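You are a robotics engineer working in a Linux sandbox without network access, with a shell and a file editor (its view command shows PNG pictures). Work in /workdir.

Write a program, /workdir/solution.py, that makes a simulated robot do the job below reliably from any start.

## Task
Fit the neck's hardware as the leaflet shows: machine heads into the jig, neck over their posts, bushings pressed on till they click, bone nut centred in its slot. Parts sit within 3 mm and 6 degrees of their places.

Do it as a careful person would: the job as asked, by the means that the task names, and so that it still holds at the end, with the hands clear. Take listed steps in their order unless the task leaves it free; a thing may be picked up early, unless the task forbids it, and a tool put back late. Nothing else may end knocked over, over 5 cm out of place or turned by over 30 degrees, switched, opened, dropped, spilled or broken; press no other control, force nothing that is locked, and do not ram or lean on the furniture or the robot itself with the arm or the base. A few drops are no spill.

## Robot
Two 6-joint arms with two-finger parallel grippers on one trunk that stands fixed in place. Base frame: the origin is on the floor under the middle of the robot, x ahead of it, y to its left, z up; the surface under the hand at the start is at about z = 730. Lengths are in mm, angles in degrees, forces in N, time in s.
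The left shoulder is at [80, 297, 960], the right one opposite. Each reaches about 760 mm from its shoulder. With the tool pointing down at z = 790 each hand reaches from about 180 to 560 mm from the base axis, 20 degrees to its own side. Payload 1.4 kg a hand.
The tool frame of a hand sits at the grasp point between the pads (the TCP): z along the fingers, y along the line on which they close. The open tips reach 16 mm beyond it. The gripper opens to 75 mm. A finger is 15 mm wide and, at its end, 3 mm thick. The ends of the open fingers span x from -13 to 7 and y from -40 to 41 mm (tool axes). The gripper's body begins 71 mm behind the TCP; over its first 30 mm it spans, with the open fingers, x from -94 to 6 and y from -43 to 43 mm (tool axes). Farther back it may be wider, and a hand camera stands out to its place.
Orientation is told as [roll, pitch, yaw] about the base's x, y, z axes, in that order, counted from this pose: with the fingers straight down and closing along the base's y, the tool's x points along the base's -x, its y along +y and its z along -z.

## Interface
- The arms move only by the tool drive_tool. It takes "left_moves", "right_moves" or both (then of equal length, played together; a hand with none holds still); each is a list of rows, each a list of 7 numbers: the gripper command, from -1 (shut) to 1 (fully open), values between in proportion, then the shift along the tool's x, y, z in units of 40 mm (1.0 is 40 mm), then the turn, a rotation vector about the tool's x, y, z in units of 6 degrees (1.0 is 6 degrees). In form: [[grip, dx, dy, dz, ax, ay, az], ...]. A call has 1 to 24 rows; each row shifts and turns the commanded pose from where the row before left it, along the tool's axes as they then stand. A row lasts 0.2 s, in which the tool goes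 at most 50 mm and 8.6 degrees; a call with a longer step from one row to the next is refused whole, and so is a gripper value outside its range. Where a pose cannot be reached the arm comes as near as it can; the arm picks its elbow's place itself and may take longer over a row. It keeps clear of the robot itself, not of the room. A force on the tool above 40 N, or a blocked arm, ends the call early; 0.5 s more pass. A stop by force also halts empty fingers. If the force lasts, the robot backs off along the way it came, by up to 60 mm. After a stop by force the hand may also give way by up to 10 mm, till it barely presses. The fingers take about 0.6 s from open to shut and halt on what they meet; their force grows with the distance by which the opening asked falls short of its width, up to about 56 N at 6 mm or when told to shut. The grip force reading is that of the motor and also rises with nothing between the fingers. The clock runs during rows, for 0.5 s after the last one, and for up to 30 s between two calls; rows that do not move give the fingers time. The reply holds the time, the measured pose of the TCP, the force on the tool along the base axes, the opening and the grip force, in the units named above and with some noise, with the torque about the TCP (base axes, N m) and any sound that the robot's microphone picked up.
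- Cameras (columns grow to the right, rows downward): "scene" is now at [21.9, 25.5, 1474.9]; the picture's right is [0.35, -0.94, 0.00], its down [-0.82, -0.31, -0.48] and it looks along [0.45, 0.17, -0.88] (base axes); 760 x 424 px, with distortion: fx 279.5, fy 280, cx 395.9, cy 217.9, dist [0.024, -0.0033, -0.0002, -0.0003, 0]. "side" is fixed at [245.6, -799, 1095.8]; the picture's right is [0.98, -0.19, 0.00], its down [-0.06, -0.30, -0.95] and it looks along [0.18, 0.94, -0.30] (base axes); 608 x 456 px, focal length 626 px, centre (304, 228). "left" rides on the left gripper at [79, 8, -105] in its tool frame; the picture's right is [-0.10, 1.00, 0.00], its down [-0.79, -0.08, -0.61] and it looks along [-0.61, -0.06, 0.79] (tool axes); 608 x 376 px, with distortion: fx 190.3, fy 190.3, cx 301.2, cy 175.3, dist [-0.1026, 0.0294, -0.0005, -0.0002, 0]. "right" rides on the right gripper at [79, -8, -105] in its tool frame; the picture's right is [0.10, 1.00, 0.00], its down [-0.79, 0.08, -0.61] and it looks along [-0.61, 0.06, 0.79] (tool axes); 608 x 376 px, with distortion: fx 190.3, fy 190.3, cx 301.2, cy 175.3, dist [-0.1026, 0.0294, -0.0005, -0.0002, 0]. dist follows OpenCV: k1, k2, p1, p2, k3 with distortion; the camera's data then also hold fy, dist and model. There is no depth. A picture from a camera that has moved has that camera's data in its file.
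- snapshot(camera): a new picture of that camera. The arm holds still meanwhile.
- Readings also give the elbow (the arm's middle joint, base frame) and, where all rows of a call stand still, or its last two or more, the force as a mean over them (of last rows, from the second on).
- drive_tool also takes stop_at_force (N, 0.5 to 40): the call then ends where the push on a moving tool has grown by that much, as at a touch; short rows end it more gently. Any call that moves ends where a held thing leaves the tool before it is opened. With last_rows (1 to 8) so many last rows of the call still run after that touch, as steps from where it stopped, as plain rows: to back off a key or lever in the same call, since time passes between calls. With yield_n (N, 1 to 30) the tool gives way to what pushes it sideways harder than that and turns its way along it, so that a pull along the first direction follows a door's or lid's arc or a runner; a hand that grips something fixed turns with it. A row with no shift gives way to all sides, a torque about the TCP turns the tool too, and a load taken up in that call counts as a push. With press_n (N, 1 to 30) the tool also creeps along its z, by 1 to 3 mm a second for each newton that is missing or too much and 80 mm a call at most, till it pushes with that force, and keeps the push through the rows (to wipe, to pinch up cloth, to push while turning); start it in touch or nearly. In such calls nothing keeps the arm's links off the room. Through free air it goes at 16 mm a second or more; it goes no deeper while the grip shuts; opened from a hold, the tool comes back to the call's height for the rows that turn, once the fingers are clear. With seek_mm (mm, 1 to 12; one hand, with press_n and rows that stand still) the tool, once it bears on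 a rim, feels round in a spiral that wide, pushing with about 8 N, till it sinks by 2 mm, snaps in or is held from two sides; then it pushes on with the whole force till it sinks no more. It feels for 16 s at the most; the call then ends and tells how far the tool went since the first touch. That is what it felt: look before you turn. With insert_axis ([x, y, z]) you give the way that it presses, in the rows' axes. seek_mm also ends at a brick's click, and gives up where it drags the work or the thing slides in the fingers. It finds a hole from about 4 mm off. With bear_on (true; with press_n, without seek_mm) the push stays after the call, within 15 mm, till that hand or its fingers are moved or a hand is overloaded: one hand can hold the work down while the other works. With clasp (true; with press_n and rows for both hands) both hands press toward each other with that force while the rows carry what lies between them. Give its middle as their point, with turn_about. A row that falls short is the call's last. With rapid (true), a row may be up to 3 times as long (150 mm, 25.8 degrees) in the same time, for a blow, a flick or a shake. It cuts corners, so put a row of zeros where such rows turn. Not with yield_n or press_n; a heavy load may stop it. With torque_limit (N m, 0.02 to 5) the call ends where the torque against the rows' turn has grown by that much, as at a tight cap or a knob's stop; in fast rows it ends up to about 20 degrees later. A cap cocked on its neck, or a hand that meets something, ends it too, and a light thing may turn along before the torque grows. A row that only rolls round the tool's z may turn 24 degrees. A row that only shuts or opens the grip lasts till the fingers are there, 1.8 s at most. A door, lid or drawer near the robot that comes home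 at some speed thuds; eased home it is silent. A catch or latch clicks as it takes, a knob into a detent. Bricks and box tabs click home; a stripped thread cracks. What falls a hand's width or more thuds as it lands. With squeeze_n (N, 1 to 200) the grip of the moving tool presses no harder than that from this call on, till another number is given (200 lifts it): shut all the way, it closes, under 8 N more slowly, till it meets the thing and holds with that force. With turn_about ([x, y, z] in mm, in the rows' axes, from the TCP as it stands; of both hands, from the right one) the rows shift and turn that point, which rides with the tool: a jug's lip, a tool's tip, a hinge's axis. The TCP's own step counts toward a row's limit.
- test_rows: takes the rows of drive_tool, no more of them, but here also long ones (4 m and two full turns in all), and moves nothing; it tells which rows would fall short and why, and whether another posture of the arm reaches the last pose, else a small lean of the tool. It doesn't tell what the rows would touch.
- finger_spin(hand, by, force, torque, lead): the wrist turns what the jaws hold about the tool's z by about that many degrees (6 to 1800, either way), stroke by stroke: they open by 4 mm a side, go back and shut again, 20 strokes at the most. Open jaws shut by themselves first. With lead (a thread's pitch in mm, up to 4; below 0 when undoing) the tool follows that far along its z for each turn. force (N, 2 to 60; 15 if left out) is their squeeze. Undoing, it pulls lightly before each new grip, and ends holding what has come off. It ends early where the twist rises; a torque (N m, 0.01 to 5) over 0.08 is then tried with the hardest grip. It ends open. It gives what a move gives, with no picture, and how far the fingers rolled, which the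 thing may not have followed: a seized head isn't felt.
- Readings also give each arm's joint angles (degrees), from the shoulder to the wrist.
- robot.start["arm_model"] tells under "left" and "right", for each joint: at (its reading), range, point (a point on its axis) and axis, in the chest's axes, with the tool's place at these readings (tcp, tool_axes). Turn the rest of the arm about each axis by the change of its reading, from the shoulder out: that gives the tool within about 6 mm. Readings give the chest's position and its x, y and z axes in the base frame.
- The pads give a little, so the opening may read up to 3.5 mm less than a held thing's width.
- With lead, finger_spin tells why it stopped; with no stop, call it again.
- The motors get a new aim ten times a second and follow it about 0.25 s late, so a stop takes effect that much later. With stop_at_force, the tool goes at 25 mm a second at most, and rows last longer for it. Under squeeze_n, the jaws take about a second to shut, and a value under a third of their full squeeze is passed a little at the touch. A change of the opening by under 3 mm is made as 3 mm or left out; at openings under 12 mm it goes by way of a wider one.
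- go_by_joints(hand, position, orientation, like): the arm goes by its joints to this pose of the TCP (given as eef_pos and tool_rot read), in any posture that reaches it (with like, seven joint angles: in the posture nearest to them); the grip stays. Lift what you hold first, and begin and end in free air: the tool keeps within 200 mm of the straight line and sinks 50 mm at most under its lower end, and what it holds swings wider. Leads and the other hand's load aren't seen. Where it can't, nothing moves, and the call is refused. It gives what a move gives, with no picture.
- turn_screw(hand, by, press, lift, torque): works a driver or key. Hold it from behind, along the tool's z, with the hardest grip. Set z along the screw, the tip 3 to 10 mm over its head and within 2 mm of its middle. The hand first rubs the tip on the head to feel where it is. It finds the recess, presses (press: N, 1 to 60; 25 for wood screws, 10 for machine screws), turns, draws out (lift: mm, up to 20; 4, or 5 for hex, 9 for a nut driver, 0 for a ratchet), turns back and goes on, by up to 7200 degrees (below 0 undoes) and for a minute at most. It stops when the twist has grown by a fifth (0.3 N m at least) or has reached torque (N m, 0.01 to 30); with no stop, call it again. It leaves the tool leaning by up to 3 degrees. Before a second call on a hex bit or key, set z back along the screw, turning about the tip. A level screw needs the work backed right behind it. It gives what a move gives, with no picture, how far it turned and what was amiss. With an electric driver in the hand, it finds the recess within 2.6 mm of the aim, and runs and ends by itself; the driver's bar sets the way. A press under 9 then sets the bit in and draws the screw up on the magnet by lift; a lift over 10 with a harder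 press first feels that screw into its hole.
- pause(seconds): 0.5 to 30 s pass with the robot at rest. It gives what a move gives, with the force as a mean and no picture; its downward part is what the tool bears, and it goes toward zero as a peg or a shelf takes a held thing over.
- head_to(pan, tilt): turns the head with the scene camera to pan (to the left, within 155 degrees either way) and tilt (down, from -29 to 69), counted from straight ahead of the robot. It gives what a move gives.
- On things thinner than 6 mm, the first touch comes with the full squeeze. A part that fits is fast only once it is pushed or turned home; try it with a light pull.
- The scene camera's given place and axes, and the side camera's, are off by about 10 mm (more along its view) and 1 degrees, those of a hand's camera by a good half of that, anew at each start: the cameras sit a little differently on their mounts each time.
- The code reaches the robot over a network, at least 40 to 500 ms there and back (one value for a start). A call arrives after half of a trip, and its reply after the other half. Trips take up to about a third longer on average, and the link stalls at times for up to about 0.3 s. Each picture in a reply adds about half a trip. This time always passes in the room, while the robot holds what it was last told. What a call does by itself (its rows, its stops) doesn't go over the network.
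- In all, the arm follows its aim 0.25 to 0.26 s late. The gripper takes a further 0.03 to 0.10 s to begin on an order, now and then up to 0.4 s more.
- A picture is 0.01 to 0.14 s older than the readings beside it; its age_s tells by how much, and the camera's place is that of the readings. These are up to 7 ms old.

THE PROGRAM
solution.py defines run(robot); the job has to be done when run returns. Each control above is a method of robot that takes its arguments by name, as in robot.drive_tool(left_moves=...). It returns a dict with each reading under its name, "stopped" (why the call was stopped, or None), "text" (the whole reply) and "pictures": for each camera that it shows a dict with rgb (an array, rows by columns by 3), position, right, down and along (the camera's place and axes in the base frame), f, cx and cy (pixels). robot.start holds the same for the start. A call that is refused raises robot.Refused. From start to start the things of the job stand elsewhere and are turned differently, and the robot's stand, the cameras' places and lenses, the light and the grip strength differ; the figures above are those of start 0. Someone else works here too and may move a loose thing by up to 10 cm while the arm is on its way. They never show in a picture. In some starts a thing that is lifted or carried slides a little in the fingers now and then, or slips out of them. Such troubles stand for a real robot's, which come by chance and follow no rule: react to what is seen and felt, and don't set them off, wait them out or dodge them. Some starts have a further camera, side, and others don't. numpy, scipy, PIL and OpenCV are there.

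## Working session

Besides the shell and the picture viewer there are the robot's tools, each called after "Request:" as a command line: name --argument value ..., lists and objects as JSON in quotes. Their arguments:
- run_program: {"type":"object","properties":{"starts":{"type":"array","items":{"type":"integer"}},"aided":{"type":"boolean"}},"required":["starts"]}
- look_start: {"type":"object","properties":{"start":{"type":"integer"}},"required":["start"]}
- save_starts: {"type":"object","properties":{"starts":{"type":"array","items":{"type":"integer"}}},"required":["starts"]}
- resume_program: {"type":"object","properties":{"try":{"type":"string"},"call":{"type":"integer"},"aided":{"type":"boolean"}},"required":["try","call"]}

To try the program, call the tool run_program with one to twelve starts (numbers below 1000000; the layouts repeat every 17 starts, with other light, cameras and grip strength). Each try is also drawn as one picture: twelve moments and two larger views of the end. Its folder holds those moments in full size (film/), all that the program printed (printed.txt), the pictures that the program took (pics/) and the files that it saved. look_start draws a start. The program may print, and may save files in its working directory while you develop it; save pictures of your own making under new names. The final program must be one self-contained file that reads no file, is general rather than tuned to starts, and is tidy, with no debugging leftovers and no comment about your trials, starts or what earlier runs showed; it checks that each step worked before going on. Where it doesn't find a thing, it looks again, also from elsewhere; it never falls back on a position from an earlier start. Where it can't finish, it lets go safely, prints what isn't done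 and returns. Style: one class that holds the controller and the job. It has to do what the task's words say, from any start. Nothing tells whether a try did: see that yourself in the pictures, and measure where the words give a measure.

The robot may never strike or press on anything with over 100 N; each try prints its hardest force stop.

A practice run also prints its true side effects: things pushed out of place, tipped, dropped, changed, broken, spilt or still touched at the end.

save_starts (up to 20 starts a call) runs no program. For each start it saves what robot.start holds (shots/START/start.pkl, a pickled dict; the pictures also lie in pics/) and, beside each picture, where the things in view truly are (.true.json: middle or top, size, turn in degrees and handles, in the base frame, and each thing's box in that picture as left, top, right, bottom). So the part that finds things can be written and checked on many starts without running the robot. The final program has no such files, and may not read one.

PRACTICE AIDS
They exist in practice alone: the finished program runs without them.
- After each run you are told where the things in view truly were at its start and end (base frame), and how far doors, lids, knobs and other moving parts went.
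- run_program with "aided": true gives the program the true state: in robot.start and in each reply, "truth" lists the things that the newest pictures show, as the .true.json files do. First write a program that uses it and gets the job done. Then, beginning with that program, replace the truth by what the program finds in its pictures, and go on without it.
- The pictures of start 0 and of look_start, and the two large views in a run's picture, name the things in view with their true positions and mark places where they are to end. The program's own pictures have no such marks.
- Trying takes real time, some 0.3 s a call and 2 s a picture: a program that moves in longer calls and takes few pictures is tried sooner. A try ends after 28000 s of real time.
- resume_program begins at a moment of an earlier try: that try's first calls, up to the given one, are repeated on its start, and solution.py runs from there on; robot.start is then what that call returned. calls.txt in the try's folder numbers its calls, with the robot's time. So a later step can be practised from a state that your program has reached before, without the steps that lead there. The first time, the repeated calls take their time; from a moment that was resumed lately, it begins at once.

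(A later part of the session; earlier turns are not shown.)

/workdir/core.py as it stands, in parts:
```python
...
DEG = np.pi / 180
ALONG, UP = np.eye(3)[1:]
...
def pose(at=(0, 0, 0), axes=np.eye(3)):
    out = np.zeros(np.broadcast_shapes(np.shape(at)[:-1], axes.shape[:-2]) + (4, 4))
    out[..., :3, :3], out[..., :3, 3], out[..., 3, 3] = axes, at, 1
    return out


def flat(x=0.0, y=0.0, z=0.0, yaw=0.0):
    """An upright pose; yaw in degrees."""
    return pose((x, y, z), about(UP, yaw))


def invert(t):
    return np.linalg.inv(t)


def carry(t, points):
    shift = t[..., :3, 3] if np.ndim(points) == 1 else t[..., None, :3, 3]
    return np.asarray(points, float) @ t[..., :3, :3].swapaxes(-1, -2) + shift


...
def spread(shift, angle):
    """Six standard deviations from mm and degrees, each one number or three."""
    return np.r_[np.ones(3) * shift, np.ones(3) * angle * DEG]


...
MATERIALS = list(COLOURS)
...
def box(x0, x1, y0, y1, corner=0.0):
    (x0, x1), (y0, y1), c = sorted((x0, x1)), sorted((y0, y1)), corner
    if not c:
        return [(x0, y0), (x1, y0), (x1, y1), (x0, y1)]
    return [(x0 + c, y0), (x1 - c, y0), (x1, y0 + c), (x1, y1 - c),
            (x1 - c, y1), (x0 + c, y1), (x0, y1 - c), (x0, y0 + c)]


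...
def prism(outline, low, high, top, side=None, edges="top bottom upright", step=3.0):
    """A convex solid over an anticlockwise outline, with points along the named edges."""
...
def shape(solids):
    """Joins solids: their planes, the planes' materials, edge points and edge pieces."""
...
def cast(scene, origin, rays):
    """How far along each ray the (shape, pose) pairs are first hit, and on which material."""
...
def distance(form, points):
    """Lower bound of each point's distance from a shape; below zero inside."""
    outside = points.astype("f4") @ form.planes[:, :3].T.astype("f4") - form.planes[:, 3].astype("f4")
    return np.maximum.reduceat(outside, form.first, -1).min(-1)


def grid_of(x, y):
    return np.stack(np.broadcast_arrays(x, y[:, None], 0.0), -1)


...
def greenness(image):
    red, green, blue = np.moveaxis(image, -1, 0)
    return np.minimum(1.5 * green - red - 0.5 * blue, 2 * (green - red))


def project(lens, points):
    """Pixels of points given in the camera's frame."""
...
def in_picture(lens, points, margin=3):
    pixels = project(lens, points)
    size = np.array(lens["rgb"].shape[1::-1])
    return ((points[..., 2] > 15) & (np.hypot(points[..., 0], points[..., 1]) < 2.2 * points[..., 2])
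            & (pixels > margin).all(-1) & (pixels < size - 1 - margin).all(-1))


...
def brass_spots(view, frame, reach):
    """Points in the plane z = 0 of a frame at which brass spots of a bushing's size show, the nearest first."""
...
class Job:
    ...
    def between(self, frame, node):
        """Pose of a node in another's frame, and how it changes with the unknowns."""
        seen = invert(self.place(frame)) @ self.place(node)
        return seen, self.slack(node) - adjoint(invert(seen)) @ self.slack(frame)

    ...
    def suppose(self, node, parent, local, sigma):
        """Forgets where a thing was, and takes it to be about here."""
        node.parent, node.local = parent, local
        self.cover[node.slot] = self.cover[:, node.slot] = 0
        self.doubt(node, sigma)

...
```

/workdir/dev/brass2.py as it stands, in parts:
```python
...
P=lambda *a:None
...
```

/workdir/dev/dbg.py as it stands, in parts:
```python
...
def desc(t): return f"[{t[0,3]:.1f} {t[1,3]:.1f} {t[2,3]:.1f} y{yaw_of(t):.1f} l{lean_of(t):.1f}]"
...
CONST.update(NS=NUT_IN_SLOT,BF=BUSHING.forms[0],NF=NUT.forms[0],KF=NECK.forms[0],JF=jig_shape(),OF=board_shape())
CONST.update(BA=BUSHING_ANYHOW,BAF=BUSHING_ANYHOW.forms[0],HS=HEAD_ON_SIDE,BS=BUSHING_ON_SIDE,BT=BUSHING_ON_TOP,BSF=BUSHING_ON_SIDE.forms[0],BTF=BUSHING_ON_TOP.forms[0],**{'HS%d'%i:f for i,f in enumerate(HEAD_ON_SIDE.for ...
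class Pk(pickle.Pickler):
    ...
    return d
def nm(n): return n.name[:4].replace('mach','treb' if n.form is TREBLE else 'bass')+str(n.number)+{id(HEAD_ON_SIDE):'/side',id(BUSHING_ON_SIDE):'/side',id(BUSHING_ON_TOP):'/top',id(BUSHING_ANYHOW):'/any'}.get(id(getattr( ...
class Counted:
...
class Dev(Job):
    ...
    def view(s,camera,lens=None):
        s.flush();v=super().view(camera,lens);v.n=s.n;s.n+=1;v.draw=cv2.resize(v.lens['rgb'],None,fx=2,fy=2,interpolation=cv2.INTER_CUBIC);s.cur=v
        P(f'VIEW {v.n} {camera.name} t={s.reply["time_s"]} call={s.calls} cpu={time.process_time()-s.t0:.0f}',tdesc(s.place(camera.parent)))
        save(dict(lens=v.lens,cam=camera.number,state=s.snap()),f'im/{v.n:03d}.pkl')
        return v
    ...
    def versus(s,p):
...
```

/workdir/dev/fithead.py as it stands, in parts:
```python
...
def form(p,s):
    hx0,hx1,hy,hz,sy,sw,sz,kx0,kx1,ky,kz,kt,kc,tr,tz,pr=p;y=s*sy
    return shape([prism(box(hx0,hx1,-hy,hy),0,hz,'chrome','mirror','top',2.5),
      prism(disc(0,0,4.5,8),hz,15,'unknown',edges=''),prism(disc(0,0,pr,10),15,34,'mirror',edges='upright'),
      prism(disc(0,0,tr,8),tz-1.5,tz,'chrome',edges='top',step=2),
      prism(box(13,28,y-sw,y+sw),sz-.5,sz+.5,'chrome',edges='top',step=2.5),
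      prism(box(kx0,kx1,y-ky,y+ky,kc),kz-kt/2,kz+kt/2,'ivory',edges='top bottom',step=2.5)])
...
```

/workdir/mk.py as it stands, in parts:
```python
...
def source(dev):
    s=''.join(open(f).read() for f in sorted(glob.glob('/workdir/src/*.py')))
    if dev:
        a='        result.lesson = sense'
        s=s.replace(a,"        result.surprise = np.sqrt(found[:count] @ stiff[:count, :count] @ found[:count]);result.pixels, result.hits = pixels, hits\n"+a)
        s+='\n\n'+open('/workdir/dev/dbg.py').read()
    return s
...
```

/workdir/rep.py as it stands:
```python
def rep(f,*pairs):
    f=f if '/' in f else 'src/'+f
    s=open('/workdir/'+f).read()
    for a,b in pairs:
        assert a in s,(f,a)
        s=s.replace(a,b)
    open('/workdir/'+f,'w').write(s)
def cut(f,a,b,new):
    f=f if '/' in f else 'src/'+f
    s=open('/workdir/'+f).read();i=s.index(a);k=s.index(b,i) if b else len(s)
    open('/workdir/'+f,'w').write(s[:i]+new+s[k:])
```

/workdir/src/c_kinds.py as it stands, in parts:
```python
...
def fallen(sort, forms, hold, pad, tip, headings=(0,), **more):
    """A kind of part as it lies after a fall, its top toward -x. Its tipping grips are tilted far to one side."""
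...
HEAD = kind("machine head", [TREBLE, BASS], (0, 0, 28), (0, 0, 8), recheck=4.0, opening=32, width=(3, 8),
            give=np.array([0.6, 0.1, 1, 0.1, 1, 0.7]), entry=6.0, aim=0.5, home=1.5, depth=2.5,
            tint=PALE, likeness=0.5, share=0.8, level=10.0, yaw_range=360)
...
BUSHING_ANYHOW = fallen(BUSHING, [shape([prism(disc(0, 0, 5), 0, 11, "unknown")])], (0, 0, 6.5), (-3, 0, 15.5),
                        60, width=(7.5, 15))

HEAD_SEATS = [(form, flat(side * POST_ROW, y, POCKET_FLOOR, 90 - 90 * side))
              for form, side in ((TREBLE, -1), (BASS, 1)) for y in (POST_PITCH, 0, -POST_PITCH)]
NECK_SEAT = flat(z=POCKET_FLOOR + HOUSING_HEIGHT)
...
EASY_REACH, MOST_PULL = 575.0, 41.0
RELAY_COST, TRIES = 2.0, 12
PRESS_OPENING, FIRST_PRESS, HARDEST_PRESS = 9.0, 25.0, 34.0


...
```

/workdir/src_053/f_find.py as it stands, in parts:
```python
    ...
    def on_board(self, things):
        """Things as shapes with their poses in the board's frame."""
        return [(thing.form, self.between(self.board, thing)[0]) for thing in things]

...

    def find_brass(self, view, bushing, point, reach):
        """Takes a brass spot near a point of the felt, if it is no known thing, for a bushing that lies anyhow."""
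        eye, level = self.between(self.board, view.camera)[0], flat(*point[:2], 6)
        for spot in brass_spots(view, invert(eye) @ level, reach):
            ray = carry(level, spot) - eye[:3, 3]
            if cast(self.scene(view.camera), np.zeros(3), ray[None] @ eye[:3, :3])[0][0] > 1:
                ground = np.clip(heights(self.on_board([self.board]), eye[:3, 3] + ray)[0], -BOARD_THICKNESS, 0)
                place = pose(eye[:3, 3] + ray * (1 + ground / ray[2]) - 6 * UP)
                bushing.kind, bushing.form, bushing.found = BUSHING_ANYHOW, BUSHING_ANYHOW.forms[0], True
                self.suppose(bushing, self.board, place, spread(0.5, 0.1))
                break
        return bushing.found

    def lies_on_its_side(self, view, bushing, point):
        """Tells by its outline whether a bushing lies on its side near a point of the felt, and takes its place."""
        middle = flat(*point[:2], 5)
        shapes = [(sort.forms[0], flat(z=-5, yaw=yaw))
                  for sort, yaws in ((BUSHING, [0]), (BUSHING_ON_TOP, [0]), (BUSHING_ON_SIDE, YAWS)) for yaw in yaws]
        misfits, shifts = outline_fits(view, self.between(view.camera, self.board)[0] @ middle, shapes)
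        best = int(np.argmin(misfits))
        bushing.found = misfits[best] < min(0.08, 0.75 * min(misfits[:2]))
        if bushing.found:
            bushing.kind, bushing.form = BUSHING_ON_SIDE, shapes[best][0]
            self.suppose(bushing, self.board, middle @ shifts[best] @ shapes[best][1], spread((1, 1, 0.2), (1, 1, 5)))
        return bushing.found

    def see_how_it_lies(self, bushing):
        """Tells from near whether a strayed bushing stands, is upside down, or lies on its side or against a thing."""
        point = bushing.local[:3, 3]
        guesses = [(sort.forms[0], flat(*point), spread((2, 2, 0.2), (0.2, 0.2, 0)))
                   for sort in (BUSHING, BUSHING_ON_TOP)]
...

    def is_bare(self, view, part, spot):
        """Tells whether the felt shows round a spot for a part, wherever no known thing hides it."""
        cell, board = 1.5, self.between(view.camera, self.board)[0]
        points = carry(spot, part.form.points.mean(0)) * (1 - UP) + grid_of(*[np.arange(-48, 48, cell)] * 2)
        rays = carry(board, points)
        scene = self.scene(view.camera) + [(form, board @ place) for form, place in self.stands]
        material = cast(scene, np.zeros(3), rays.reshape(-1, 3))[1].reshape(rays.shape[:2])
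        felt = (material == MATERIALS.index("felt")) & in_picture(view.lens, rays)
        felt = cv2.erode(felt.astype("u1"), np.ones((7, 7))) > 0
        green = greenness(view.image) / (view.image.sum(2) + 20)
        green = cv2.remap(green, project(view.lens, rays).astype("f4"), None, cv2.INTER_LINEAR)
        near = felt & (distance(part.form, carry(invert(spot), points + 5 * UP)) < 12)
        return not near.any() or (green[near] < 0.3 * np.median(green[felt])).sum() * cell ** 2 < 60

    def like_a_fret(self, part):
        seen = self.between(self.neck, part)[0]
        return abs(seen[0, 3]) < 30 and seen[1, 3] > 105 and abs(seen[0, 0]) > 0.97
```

View /workdir/v/a.png

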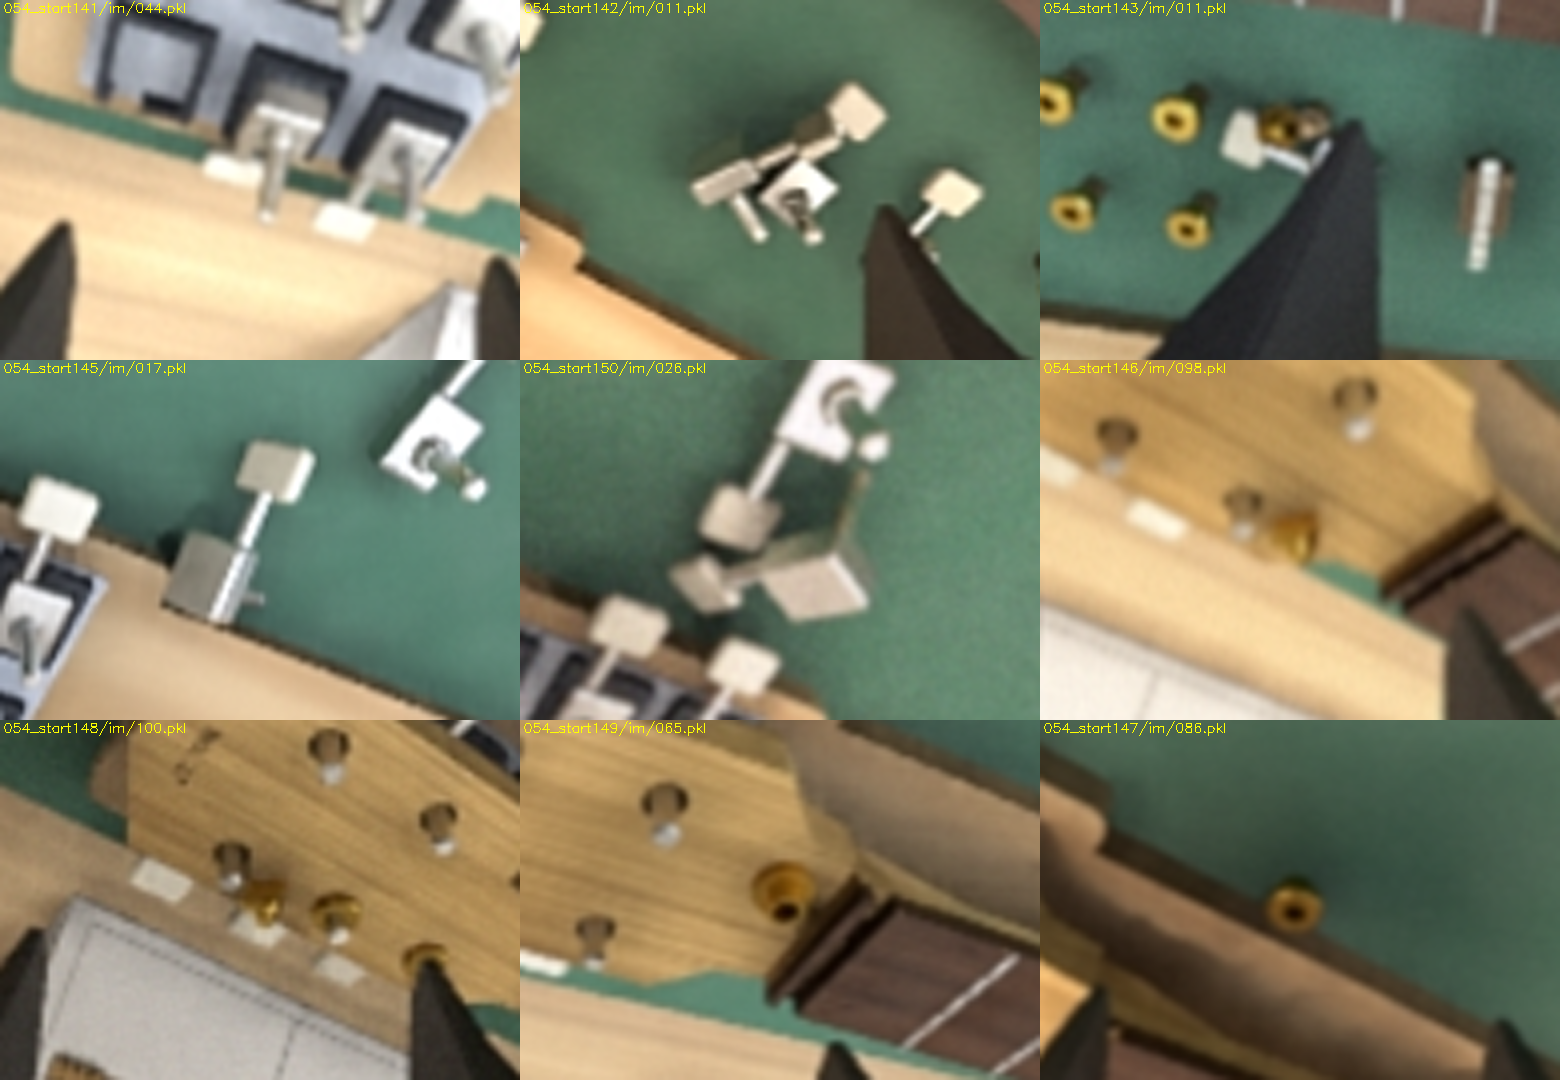

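```bash
cd /workdir; cat > /tmp/e.py <<'EOF'
from rep import *
cut('src/f_find.py','    def find_brass(','    def lies_on_its_side(','''    def find_brass(self, view, bushing, point, reach):
        """Takes a brass spot near a point of the board, if it is no known thing, for a bushing that lies anyhow."""
        eye, level = self.between(self.board, view.camera)[0], flat(*point + 6 * UP)
        known = self.on_board(part for part in self.bushings if part.found) + self.stands
        for spot in brass_spots(view, invert(eye) @ level, reach):
            rays, foot = carry(level, spot[None]) - eye[:3, 3], eye[:3, 3] - 6 * UP
            if np.isinf(cast(known + [(form, eye @ place) for form, place in self.scene(view.camera)[-2:]],
                             eye[:3, 3], rays)[0]):
                depth = cast(self.on_board((self.board, self.jig, self.neck)), foot, rays)[0]
                return self.take_for(bushing, BUSHING_ANYHOW, pose(foot + rays[0] * depth))
        return False

    def find_blot(self, view, head, point, reach):
        """Takes an unknown thing on the felt near a point for a head that lies anyhow."""
        points, covered = self.covered_felt(view, point, reach)
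        count, labels = cv2.connectedComponents(cv2.morphologyEx(covered.astype("u1"), cv2.MORPH_CLOSE, np.ones((5, 5))))
        blot = max((points[labels == label] for label in range(1, count)), key=len, default=[])
        if not 280 < len(blot) * FELT_CELL ** 2 < 1500:
            return False
        eye = self.between(self.board, view.camera)[0][:3, 3]
        middle, way = blot.mean(0), np.linalg.eigh(np.cov(blot.T))[1][:, -1]
        return self.take_for(head, HEAD_ANYHOW, flat(*(middle + (eye - middle) * 10 / eye[2])[:2],
                                                     yaw=np.arctan2(way[1], way[0]) / DEG))

    def take_for(self, part, sort, place):
        part.kind, part.form, part.found = sort, sort.forms[0], True
        self.suppose(part, self.board, place, spread(0.5, 0.1))
        return True

''')
cut('src/f_find.py','    def is_bare(','    def like_a_fret(','''    def covered_felt(self, view, point, reach):
        """Points of the felt round a point, and for each whether a thing that is not known covers it."""
        board = self.between(view.camera, self.board)[0]
        points = point * (1 - UP) + grid_of(*[np.arange(-reach, reach, FELT_CELL)] * 2)
        rays = carry(board, points)
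        scene = self.scene(view.camera) + [(form, board @ place) for form, place in self.stands]
        material = cast(scene, np.zeros(3), rays.reshape(-1, 3))[1].reshape(rays.shape[:2])
        felt = (material == MATERIALS.index("felt")) & in_picture(view.lens, rays)
        felt = cv2.erode(felt.astype("u1"), np.ones((7, 7))) > 0
        green = greenness(view.image) / (view.image.sum(2) + 20)
        green = cv2.remap(green, project(view.lens, rays).astype("f4"), None, cv2.INTER_LINEAR)
        return points, felt & (green < 0.3 * np.median(green[felt])) if felt.any() else felt

    def is_bare(self, view, part, spot):
        """Tells whether the felt shows round a spot for a part, wherever no known thing hides it."""
        points, covered = self.covered_felt(view, carry(spot, part.form.points.mean(0)), 48)
        near = distance(part.form, carry(invert(spot), points + 5 * UP)) < 12
        return (covered & near).sum() * FELT_CELL ** 2 < 60

''')
rep('src/c_kinds.py',
('''                        60, width=(7.5, 15))
''','''                        60, width=(7.5, 15))
HEAD_ANYHOW = fallen(HEAD, [shape([prism(box(-32, 32, -28, 28), 0, 20, "unknown")])], (0, 0, 8), (0, 0, 12), 10,
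                     opening=42, width=(2, 30), depth=6.0)
'''),
('RELAY_COST, TRIES = 2.0, 12\n','RELAY_COST, TRIES = 2.0, 12\nFELT_CELL = 1.5\n'))
rep('dev/dbg.py',("CONST.update(BA=","CONST.update(HA=HEAD_ANYHOW,HAF=HEAD_ANYHOW.forms[0],BA="),("id(BUSHING_ANYHOW):'/any'","id(BUSHING_ANYHOW):'/any',id(HEAD_ANYHOW):'/any'"),
("    def lies_on_its_side(s","""    def find_blot(s,view,part,*a):
        r=super().find_blot(view,part,*a);P('   blot',nm(part),r,desc(part.local),s.versus(part) if r else '');return r
    def lies_on_its_side(s"""))
EOF
python /tmp/e.py; cat dev/brass2.py; for s in 141 143 147; do echo == $s; grep -vE "^    (moved)" runs/054_start$s/log.txt | awk '/DROPPED (bass10|treb12|bush20)/{c++} c>0 && n++<42' | cut -c1-170; done
```

```text
exec(open('/workdir/dev/ov.py').read())
P=lambda *a:None
for n,st in ((104,(-7,43,0)),(105,(-30,70,0)),(106,(70,0,0)),(107,(-30,-60,0))):
    j,v=from_view('048_start125/im/%03d.pkl'%n);big(j,v);b=[p for p in j.bushings if not p.found][0]
    print(n,j.find_brass(v,b,st,110),desc(b.local))
ims=[];cnt=0
for run in sorted(glob.glob('/workdir/runs/04[58]_*')):
    F=sorted(glob.glob(run+'/im/[0-9]*.pkl'))
    if len(F)<100 or '125' in run or '109' in run: continue
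    for f in F[10::4]:
        j,v=from_view(f[14:])
        if v.camera.parent is None or any(p.parent in j.hands for p in j.parts) or not all(p.found for p in j.parts): continue
        h=j.between(j.board,v.camera.parent)[0]
        if h[2,3]<75: continue
        big(j,v);b=j.new_part(BUSHING);cnt+=1;st=carry(h,(0,0,h[2,3]))*[1,1,0]
        if j.find_brass(v,b,st,110): ims.append(crop(j,v,b,None,(60,48),4,f[18:-4].replace('/im','')+' %.0f'%b.local[2,3]))
print(cnt,len(ims))
if ims: sheet(ims[:24],8)
== 141
DROPPED bass10 row 12 [117.3 -245.6 64.1 y-0.3 l0.2]
TROUBLE dropped call 168 view 43
MARK trouble call=168 t=354.6
   release bass10 on boar5 [117.3 -245.6 64.1 y-0.3 l0.2] w 0.0
    fingers 32 -> 32.0
SEARCH [ 117.27 -245.63   64.08]
VIEW 44 right t=362.2 call=173 cpu=45 [531.9 -152.7 856.8 y15 t15]
    match boar5 jig6 neck7 [0.95 0.88 0.  ] [ 461. 1922.    0.] surp 1.1 [ 1.14 -0.88  0.12 -0.02 -0.08 -0.15]
LANDED bass10 view 44 err [-4.8 -2.2 51.4] true bass [582.0, -145.0, 770.0] y-90.0 l22
    match treb10 [0.36] [65.] surp 0.9 [ 1.42 -0.04 -0.9   2.01 -1.66  2.98]
    match bass10 [0.36] [61.] surp 1.1 [ 3.06 -0.04 -0.87  0.69 -2.28 -2.3 ]
    match treb10 [0.42] [51.] surp 1.1 [ 1.24  1.22 -1.42  2.88 -2.33  2.68]
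    match bass10 [0.35] [48.] surp 0.9 [ 1.5   1.38 -0.72  1.44  1.16  0.31]
    match treb10 [0.49] [59.] surp 2.3 [ 2.79  1.45 -2.01  1.91  3.46  4.57]
    match bass10 [0.45] [62.] surp 1.8 [ 3.08  1.71 -2.58  2.24  0.1   0.13]
   choose bass10 False [159.9 -251.3 2.2 y149.3 l20.0] 
    match treb10 [0.46] [93.] surp 0.7 [-1.04  0.97 -0.1   2.19  1.83  1.16]
    match bass10 [0.37] [106.] surp 1.6 [-4.62  0.68  0.16  0.78  4.99 -2.01]
    match treb10 [0.54] [113.] surp 1.1 [-2.83  0.57 -0.45 -0.09  2.91  1.46]
    match bass10 [0.57] [112.] surp 1.9 [-3.42  0.08 -0.01 -0.3   7.63 -2.99]
    match treb10 [0.56] [105.] surp 1.7 [-2.62  1.13 -1.52 -0.46 -4.11  1.84]
    match bass10 [0.56] [110.] surp 1.4 [-3.32  0.28 -1.14 -0.89 -0.04 -3.19]
   choose bass10 False [106.8 -279.4 25.1 y-82.4 l20.0] 
    match treb10 [0.35] [81.] surp 3.3 [  3.3    0.81  -2.03   2.2   -8.98 -13.1 ]
    match bass10 [0.58] [84.] surp 0.4 [ 0.03  0.58 -0.05  2.07 -0.6  -0.28]
    match treb10 [0.42] [68.] surp 3.5 [  5.53  -0.08  -3.77   2.42 -11.95 -10.25]
    match bass10 [0.52] [68.] surp 1.6 [ 2.79  0.07 -2.66  0.37 -6.71  3.09]
    match treb10 [0.42] [54.] surp 3.5 [ 6.65 -0.33 -4.29 -0.28 -2.71 -9.83]
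    match bass10 [0.68] [48.] surp 2.8 [ 4.59  0.87 -2.89  3.61  2.63  3.4 ]
   choose bass10 False [163.0 -248.0 0.1 y173.0 l20.0] 
    match treb10 [0.43] [123.] surp 1.0 [-1.63  2.08  0.9   1.1  -0.23 -0.1 ]
    match bass10 [0.33] [116.] surp 3.4 [ 0.27  2.66  0.02  2.19 -2.75 14.27]
    match treb10 [0.44] [124.] surp 1.0 [ 1.64  2.63  0.02  2.2  -0.71 -3.1 ]
    match bass10 [0.48] [121.] surp 3.2 [ 1.25  3.    0.51  5.52 -2.99 12.73]
    match treb10 [0.42] [109.] surp 1.5 [ 3.    2.01 -1.29  0.27 -0.12 -4.45]
    match bass10 [0.33] [113.] surp 2.6 [ 3.4   2.27 -0.86  1.56 -1.93  9.82]
   choose bass10 False [39.2 -214.8 22.5 y-97.6 l20.0] 
    match treb10 [0.26] [113.] surp 3.2 [-2.84 -5.18  1.04 -2.03  8.   -8.56]
    match bass10 [0.38] [123.] surp 1.5 [-0.55 -3.72  0.93 -2.59  5.01  3.01]
    match treb10 [0.3] [91.] surp 2.2 [-1.69 -6.5   0.52 -2.76  1.7  -1.34]
    match bass10 [0.47] [111.] surp 1.5 [-0.65 -4.88 -0.38 -2.16 -0.08  3.84]
    match treb10 [0.33] [119.] surp 1.1 [-1.49 -0.24 -1.03 -2.75 -2.85 -0.89]
== 143
DROPPED treb12 row 14 [-37.0 161.2 63.3 y-130.9 l0.6]
TROUBLE dropped call 39 view 9
MARK trouble call=39 t=78.6
   release treb12 on boar5 [-37.0 161.2 63.3 y-130.9 l0.6] w 0.0
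    fingers 32 -> 32.1
SEARCH [-36.99 161.2   63.29]
VIEW 10 left t=88.0 call=45 cpu=15 [488.3 361.2 860.8 y15 t5]
    match boar5 jig6 neck7 [0.93 0.98 0.62] [ 557. 1184.  466.] surp 1.8 [-1.8  -0.8  -0.89  0.32  0.02 -0.29]
LANDED treb12 view 10 err [-17.5  89.7  63.9] true treb [516.0, 259.0, 757.0] y-21.0 l0
    match treb12 [0.73] [145.] surp 2.1 [-2.    0.38  0.31 -0.78  7.77  5.25]
    match bass12 [0.37] [145.] surp 0.6 [ 0.92  1.08 -0.88 -0.14 -1.56 -0.07]
    match treb12 [0.75] [139.] surp 1.8 [-1.36  0.98 -1.04  4.96  1.37  6.34]
    match bass12 [0.4] [137.] surp 1.3 [-1.41 -0.07 -0.3   3.16  1.72  5.17]
    match treb12 [0.73] [139.] surp 2.8 [-0.59  1.98 -2.2   9.89 -5.79  6.72]
    match bass12 [0.38] [130.] surp 1.5 [-2.06 -1.04 -0.81  4.48  1.48  2.08]
   choose bass12 False [-34.6 80.4 17.6 y-114.2 l20.0] 
    match treb12 [0.75] [143.] surp 1.9 [-1.32  0.54  0.54 -0.94  8.44 -1.21]
    match bass12 [0.38] [148.] surp 1.7 [ 0.01  1.6  -0.24  3.04 -0.83  7.07]
    match treb12 [0.73] [140.] surp 1.1 [-0.76  1.03 -0.86  4.57  1.94 -0.51]
    match bass12 [0.3] [140.] surp 2.2 [-0.45  1.21 -0.55  1.86 -3.91  9.03]
    match treb12 [0.66] [136.] surp 2.2 [-0.01  1.88 -1.9   9.89 -4.29  0.2 ]
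    match bass12 [0.3] [126.] surp 2.9 [ 0.61  2.16 -1.17  3.5  -9.34  8.95]
   choose bass12 False [-34.6 80.9 17.6 y-106.7 l20.0] 
    match treb12 [0.4] [151.] surp 1.6 [-0.26  0.33 -1.23  0.49 -7.1   0.13]
    match bass12 [0.36] [171.] surp 1.6 [-0.26  0.33 -1.2   0.51 -7.06  0.2 ]
    match treb12 [0.3] [195.] surp 1.5 [-4.05  1.21  1.02 -1.84  4.93 -0.28]
    match bass12 [0.31] [189.] surp 1.5 [-4.11  1.18  0.91 -1.92  4.96 -0.11]
    match treb12 [0.26] [208.] surp 1.8 [-4.6   2.82  0.59 -1.01  0.99 -1.54]
    match bass12 [0.26] [212.] surp 1.8 [-4.59  2.78  0.51 -1.    0.91 -1.2 ]
   choose bass12 False [-33.4 78.3 17.7 y159.2 l20.0] 
    match treb12 [0.4] [154.] surp 1.9 [-0.29  1.01 -1.19 -0.22 -7.03 -5.67]
    match bass12 [0.38] [163.] surp 1.9 [-0.36  0.97 -1.09 -0.35 -6.41 -5.44]
    match treb12 [0.24] [194.] surp 1.5 [-2.18  2.42 -0.62  1.59 -3.03 -3.79]
    match bass12 [0.31] [191.] surp 1.7 [-3.91  2.06  0.8  -1.43  4.29 -4.85]
    match treb12 [0.25] [218.] surp 2.5 [-4.45  2.86  0.46 -6.12 -0.04 -6.53]
    match bass12 [0.25] [214.] surp 2.4 [-4.56  2.97  0.21 -4.98  0.42 -6.11]
   choose bass12 False [-33.2 79.0 17.7 y166.7 l20.0] 
    match treb12 [0.33] [142.] surp 3.4 [-0.08 -6.35  1.17 -1.18 -4.05 -8.38]
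    match bass12 [0.41] [142.] surp 1.4 [-0.09  1.15 -0.25  1.69 -2.58 -5.73]
    match treb12 [0.32] [134.] surp 1.3 [-1.5   1.9  -0.49 -0.39 -3.22 -3.46]
    match bass12 [0.42] [133.] surp 1.5 [-1.28  1.76 -0.41 -0.61 -2.7  -5.5 ]
    match treb12 [0.24] [133.] surp 2.1 [-1.94  2.9  -1.09 -3.84 -4.85 -4.77]
== 147
DROPPED bush20 row 10 [88.9 -192.9 78.5 y-22.9 l0.6]
TROUBLE dropped call 302 view 84
MARK trouble call=302 t=605.7
   release bush20 on boar5 [88.9 -192.9 78.5 y-22.9 l0.6] w 0.0
    fingers 28 -> 28.0
SEARCH [  88.94 -192.86   78.48]
VIEW 85 right t=612.7 call=307 cpu=63 [489.3 -103.3 851.3 y15 t20]
    match boar5 jig6 neck7 [0.99 0.86 0.78] [208. 704. 885.] surp 1.9 [-1.    0.02 -0.67 -0.04 -0.16  0.18]
LANDED bush20 view 85 err [ 40.3 -76.9  78.5] true bras [493.0, -16.0, 744.0] y77.0 l0
    match bush20 [0.99] [34.] surp 0.4 [ 0.43  0.94  0.01  0.01 -0.01 -0.  ]
    match bush20 [0.99] [34.] surp 0.4 [ 0.43  0.94  0.01  0.01 -0.01 -0.  ]
   choose bush20 True [49.7 -116.0 0.0 y-0.0 l0.0] err [0.7 0.  0. ] true bras [493.0, -16.0, 744.0] y77.0 l0
VIEW 86 right t=617.5 call=310 cpu=63 [460.5 -31.4 819.2 y30 t20]
    match boar5 jig6 neck7 [1.   0.83 0.85] [160. 797. 829.] surp 1.3 [ 0.48 -0.38  0.12  0.07  0.07 -0.14]
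    match bush20 [0.89] [33.] surp 0.2 [ 0.13 -0.31 -0.01  0.01 -0.01  0.  ]
    match bush20/top [0.34] [29.] surp 1.3 [ 2.19  1.23  0.04  0.    0.   -0.  ]
    match bush20 [0.89] [33.] surp 0.2 [ 0.13 -0.31 -0.01  0.01 -0.01  0.  ]
   choose bush20 True [49.8 -116.3 0.0 y-0.0 l0.0] err [ 0.8 -0.3  0. ] true bras [493.0, -16.0, 744.0] y77.0 l0
MARK carry call=310 t=617.5
PLAN bush20 [486.8 -17.6 739.5 y-0.1 l0.0] right from [483.3 -17.6 758.9 y-0 t25] to bass9 [550.8 -145.6 792.8 y16 t25] cpu 0.4
VIEW 87 right t=624.9 call=314 cpu=65 [482.4 -18.7 812.2 y-0 t25]
    match boar5 jig6 neck7 [1.   0.86 0.84] [103. 902. 941.] surp 0.8 [-0.02 -0.09  0.23 -0.06 -0.03  0.06]
    match bush20 [0.89] [40.] surp 0.2 [-0.02 -0.09 -0.02  0.01 -0.01  0.  ]
      bush20 True [49.8 -116.4 0.0 y-0.0 l0.0] err [ 0.8 -0.4  0. ] true bras [493.0, -16.0, 744.0] y77.0 l0
VIEW 88 right t=627.8 call=316 cpu=65 [487.5 -13.8 774.8 y-1 t26]
    match boar5 jig6 neck7 [1.   0.77 0.75] [  56. 1031.  844.] surp 0.9 [-0.24 -0.53 -0.15  0.02  0.1  -0.  ]
    match bush20 [0.81] [43.] surp 0.5 [ 0.01  0.2   0.03 -0.07 -0.01 -0.01]
      bush20 True [49.9 -116.3 0.0 y0.0 l0.0] err [ 0.9 -0.3  0. ] true bras [493.0, -16.0, 744.0] y77.0 l0
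    trim 0.9 -> [0.07 0.13] yaw -0.16 1 kicks [1.4 1.4 1.2 1.1 1.6 1.2]
VIEW 89 right t=637.5 call=321 cpu=66 [490.2 -13.5 778.6 y-1 t27]
    match boar5 jig6 neck7 [1.   0.82 0.75] [ 58. 978. 860.] surp 1.1 [ 0.41 -0.66  0.09 -0.    0.02 -0.07]
    match bush20 [0.8] [44.] surp 0.2 [ 0.06 -0.08 -0.02  0.03 -0.01  0.  ]
      bush20 True [49.9 -116.3 0.0 y0.0 l0.0] err [ 0.9 -0.3  0. ] true bras [493.0, -16.0, 744.0] y77.0 l0
    trim 0.8 -> [-0.3  -0.78] yaw -0.18 1 kicks [1.4 1.4 1.2 1.2 1.6 1.2]
VIEW 90 right t=647.4 call=326 cpu=67 [490.1 -12.0 778.7 y-1 t27]
    match boar5 jig6 neck7 [1.   0.81 0.75] [  59. 1038.  882.] surp 0.5 [-0.34  0.08 -0.25 -0.03 -0.02  0.  ]
    match bush20 [0.72] [44.] surp 0.4 [-0.03  0.13  0.02 -0.04 -0.02 -0.01]
      bush20 True [49.9 -116.3 0.0 y0.0 l0.0] err [ 0.9 -0.3  0. ] true bras [493.0, -16.0, 744.0] y77.0 l0
    trim 1.5 -> [0.3  0.18] yaw -0.12 1 kicks [1.4 1.4 1.2 1.  1.6 1.2]
VIEW 91 right t=657.5 call=331 cpu=67 [490.4 -12.7 776.0 y-1 t27]
    match boar5 jig6 neck7 [1.   0.77 0.75] [  59. 1027.  844.] surp 0.6 [ 0.24 -0.24  0.14  0.03  0.05 -0.04]
    match bush20 [0.75] [44.] surp 0.1 [ 0.02  0.02 -0.01 -0.01  0.   -0.  ]
```

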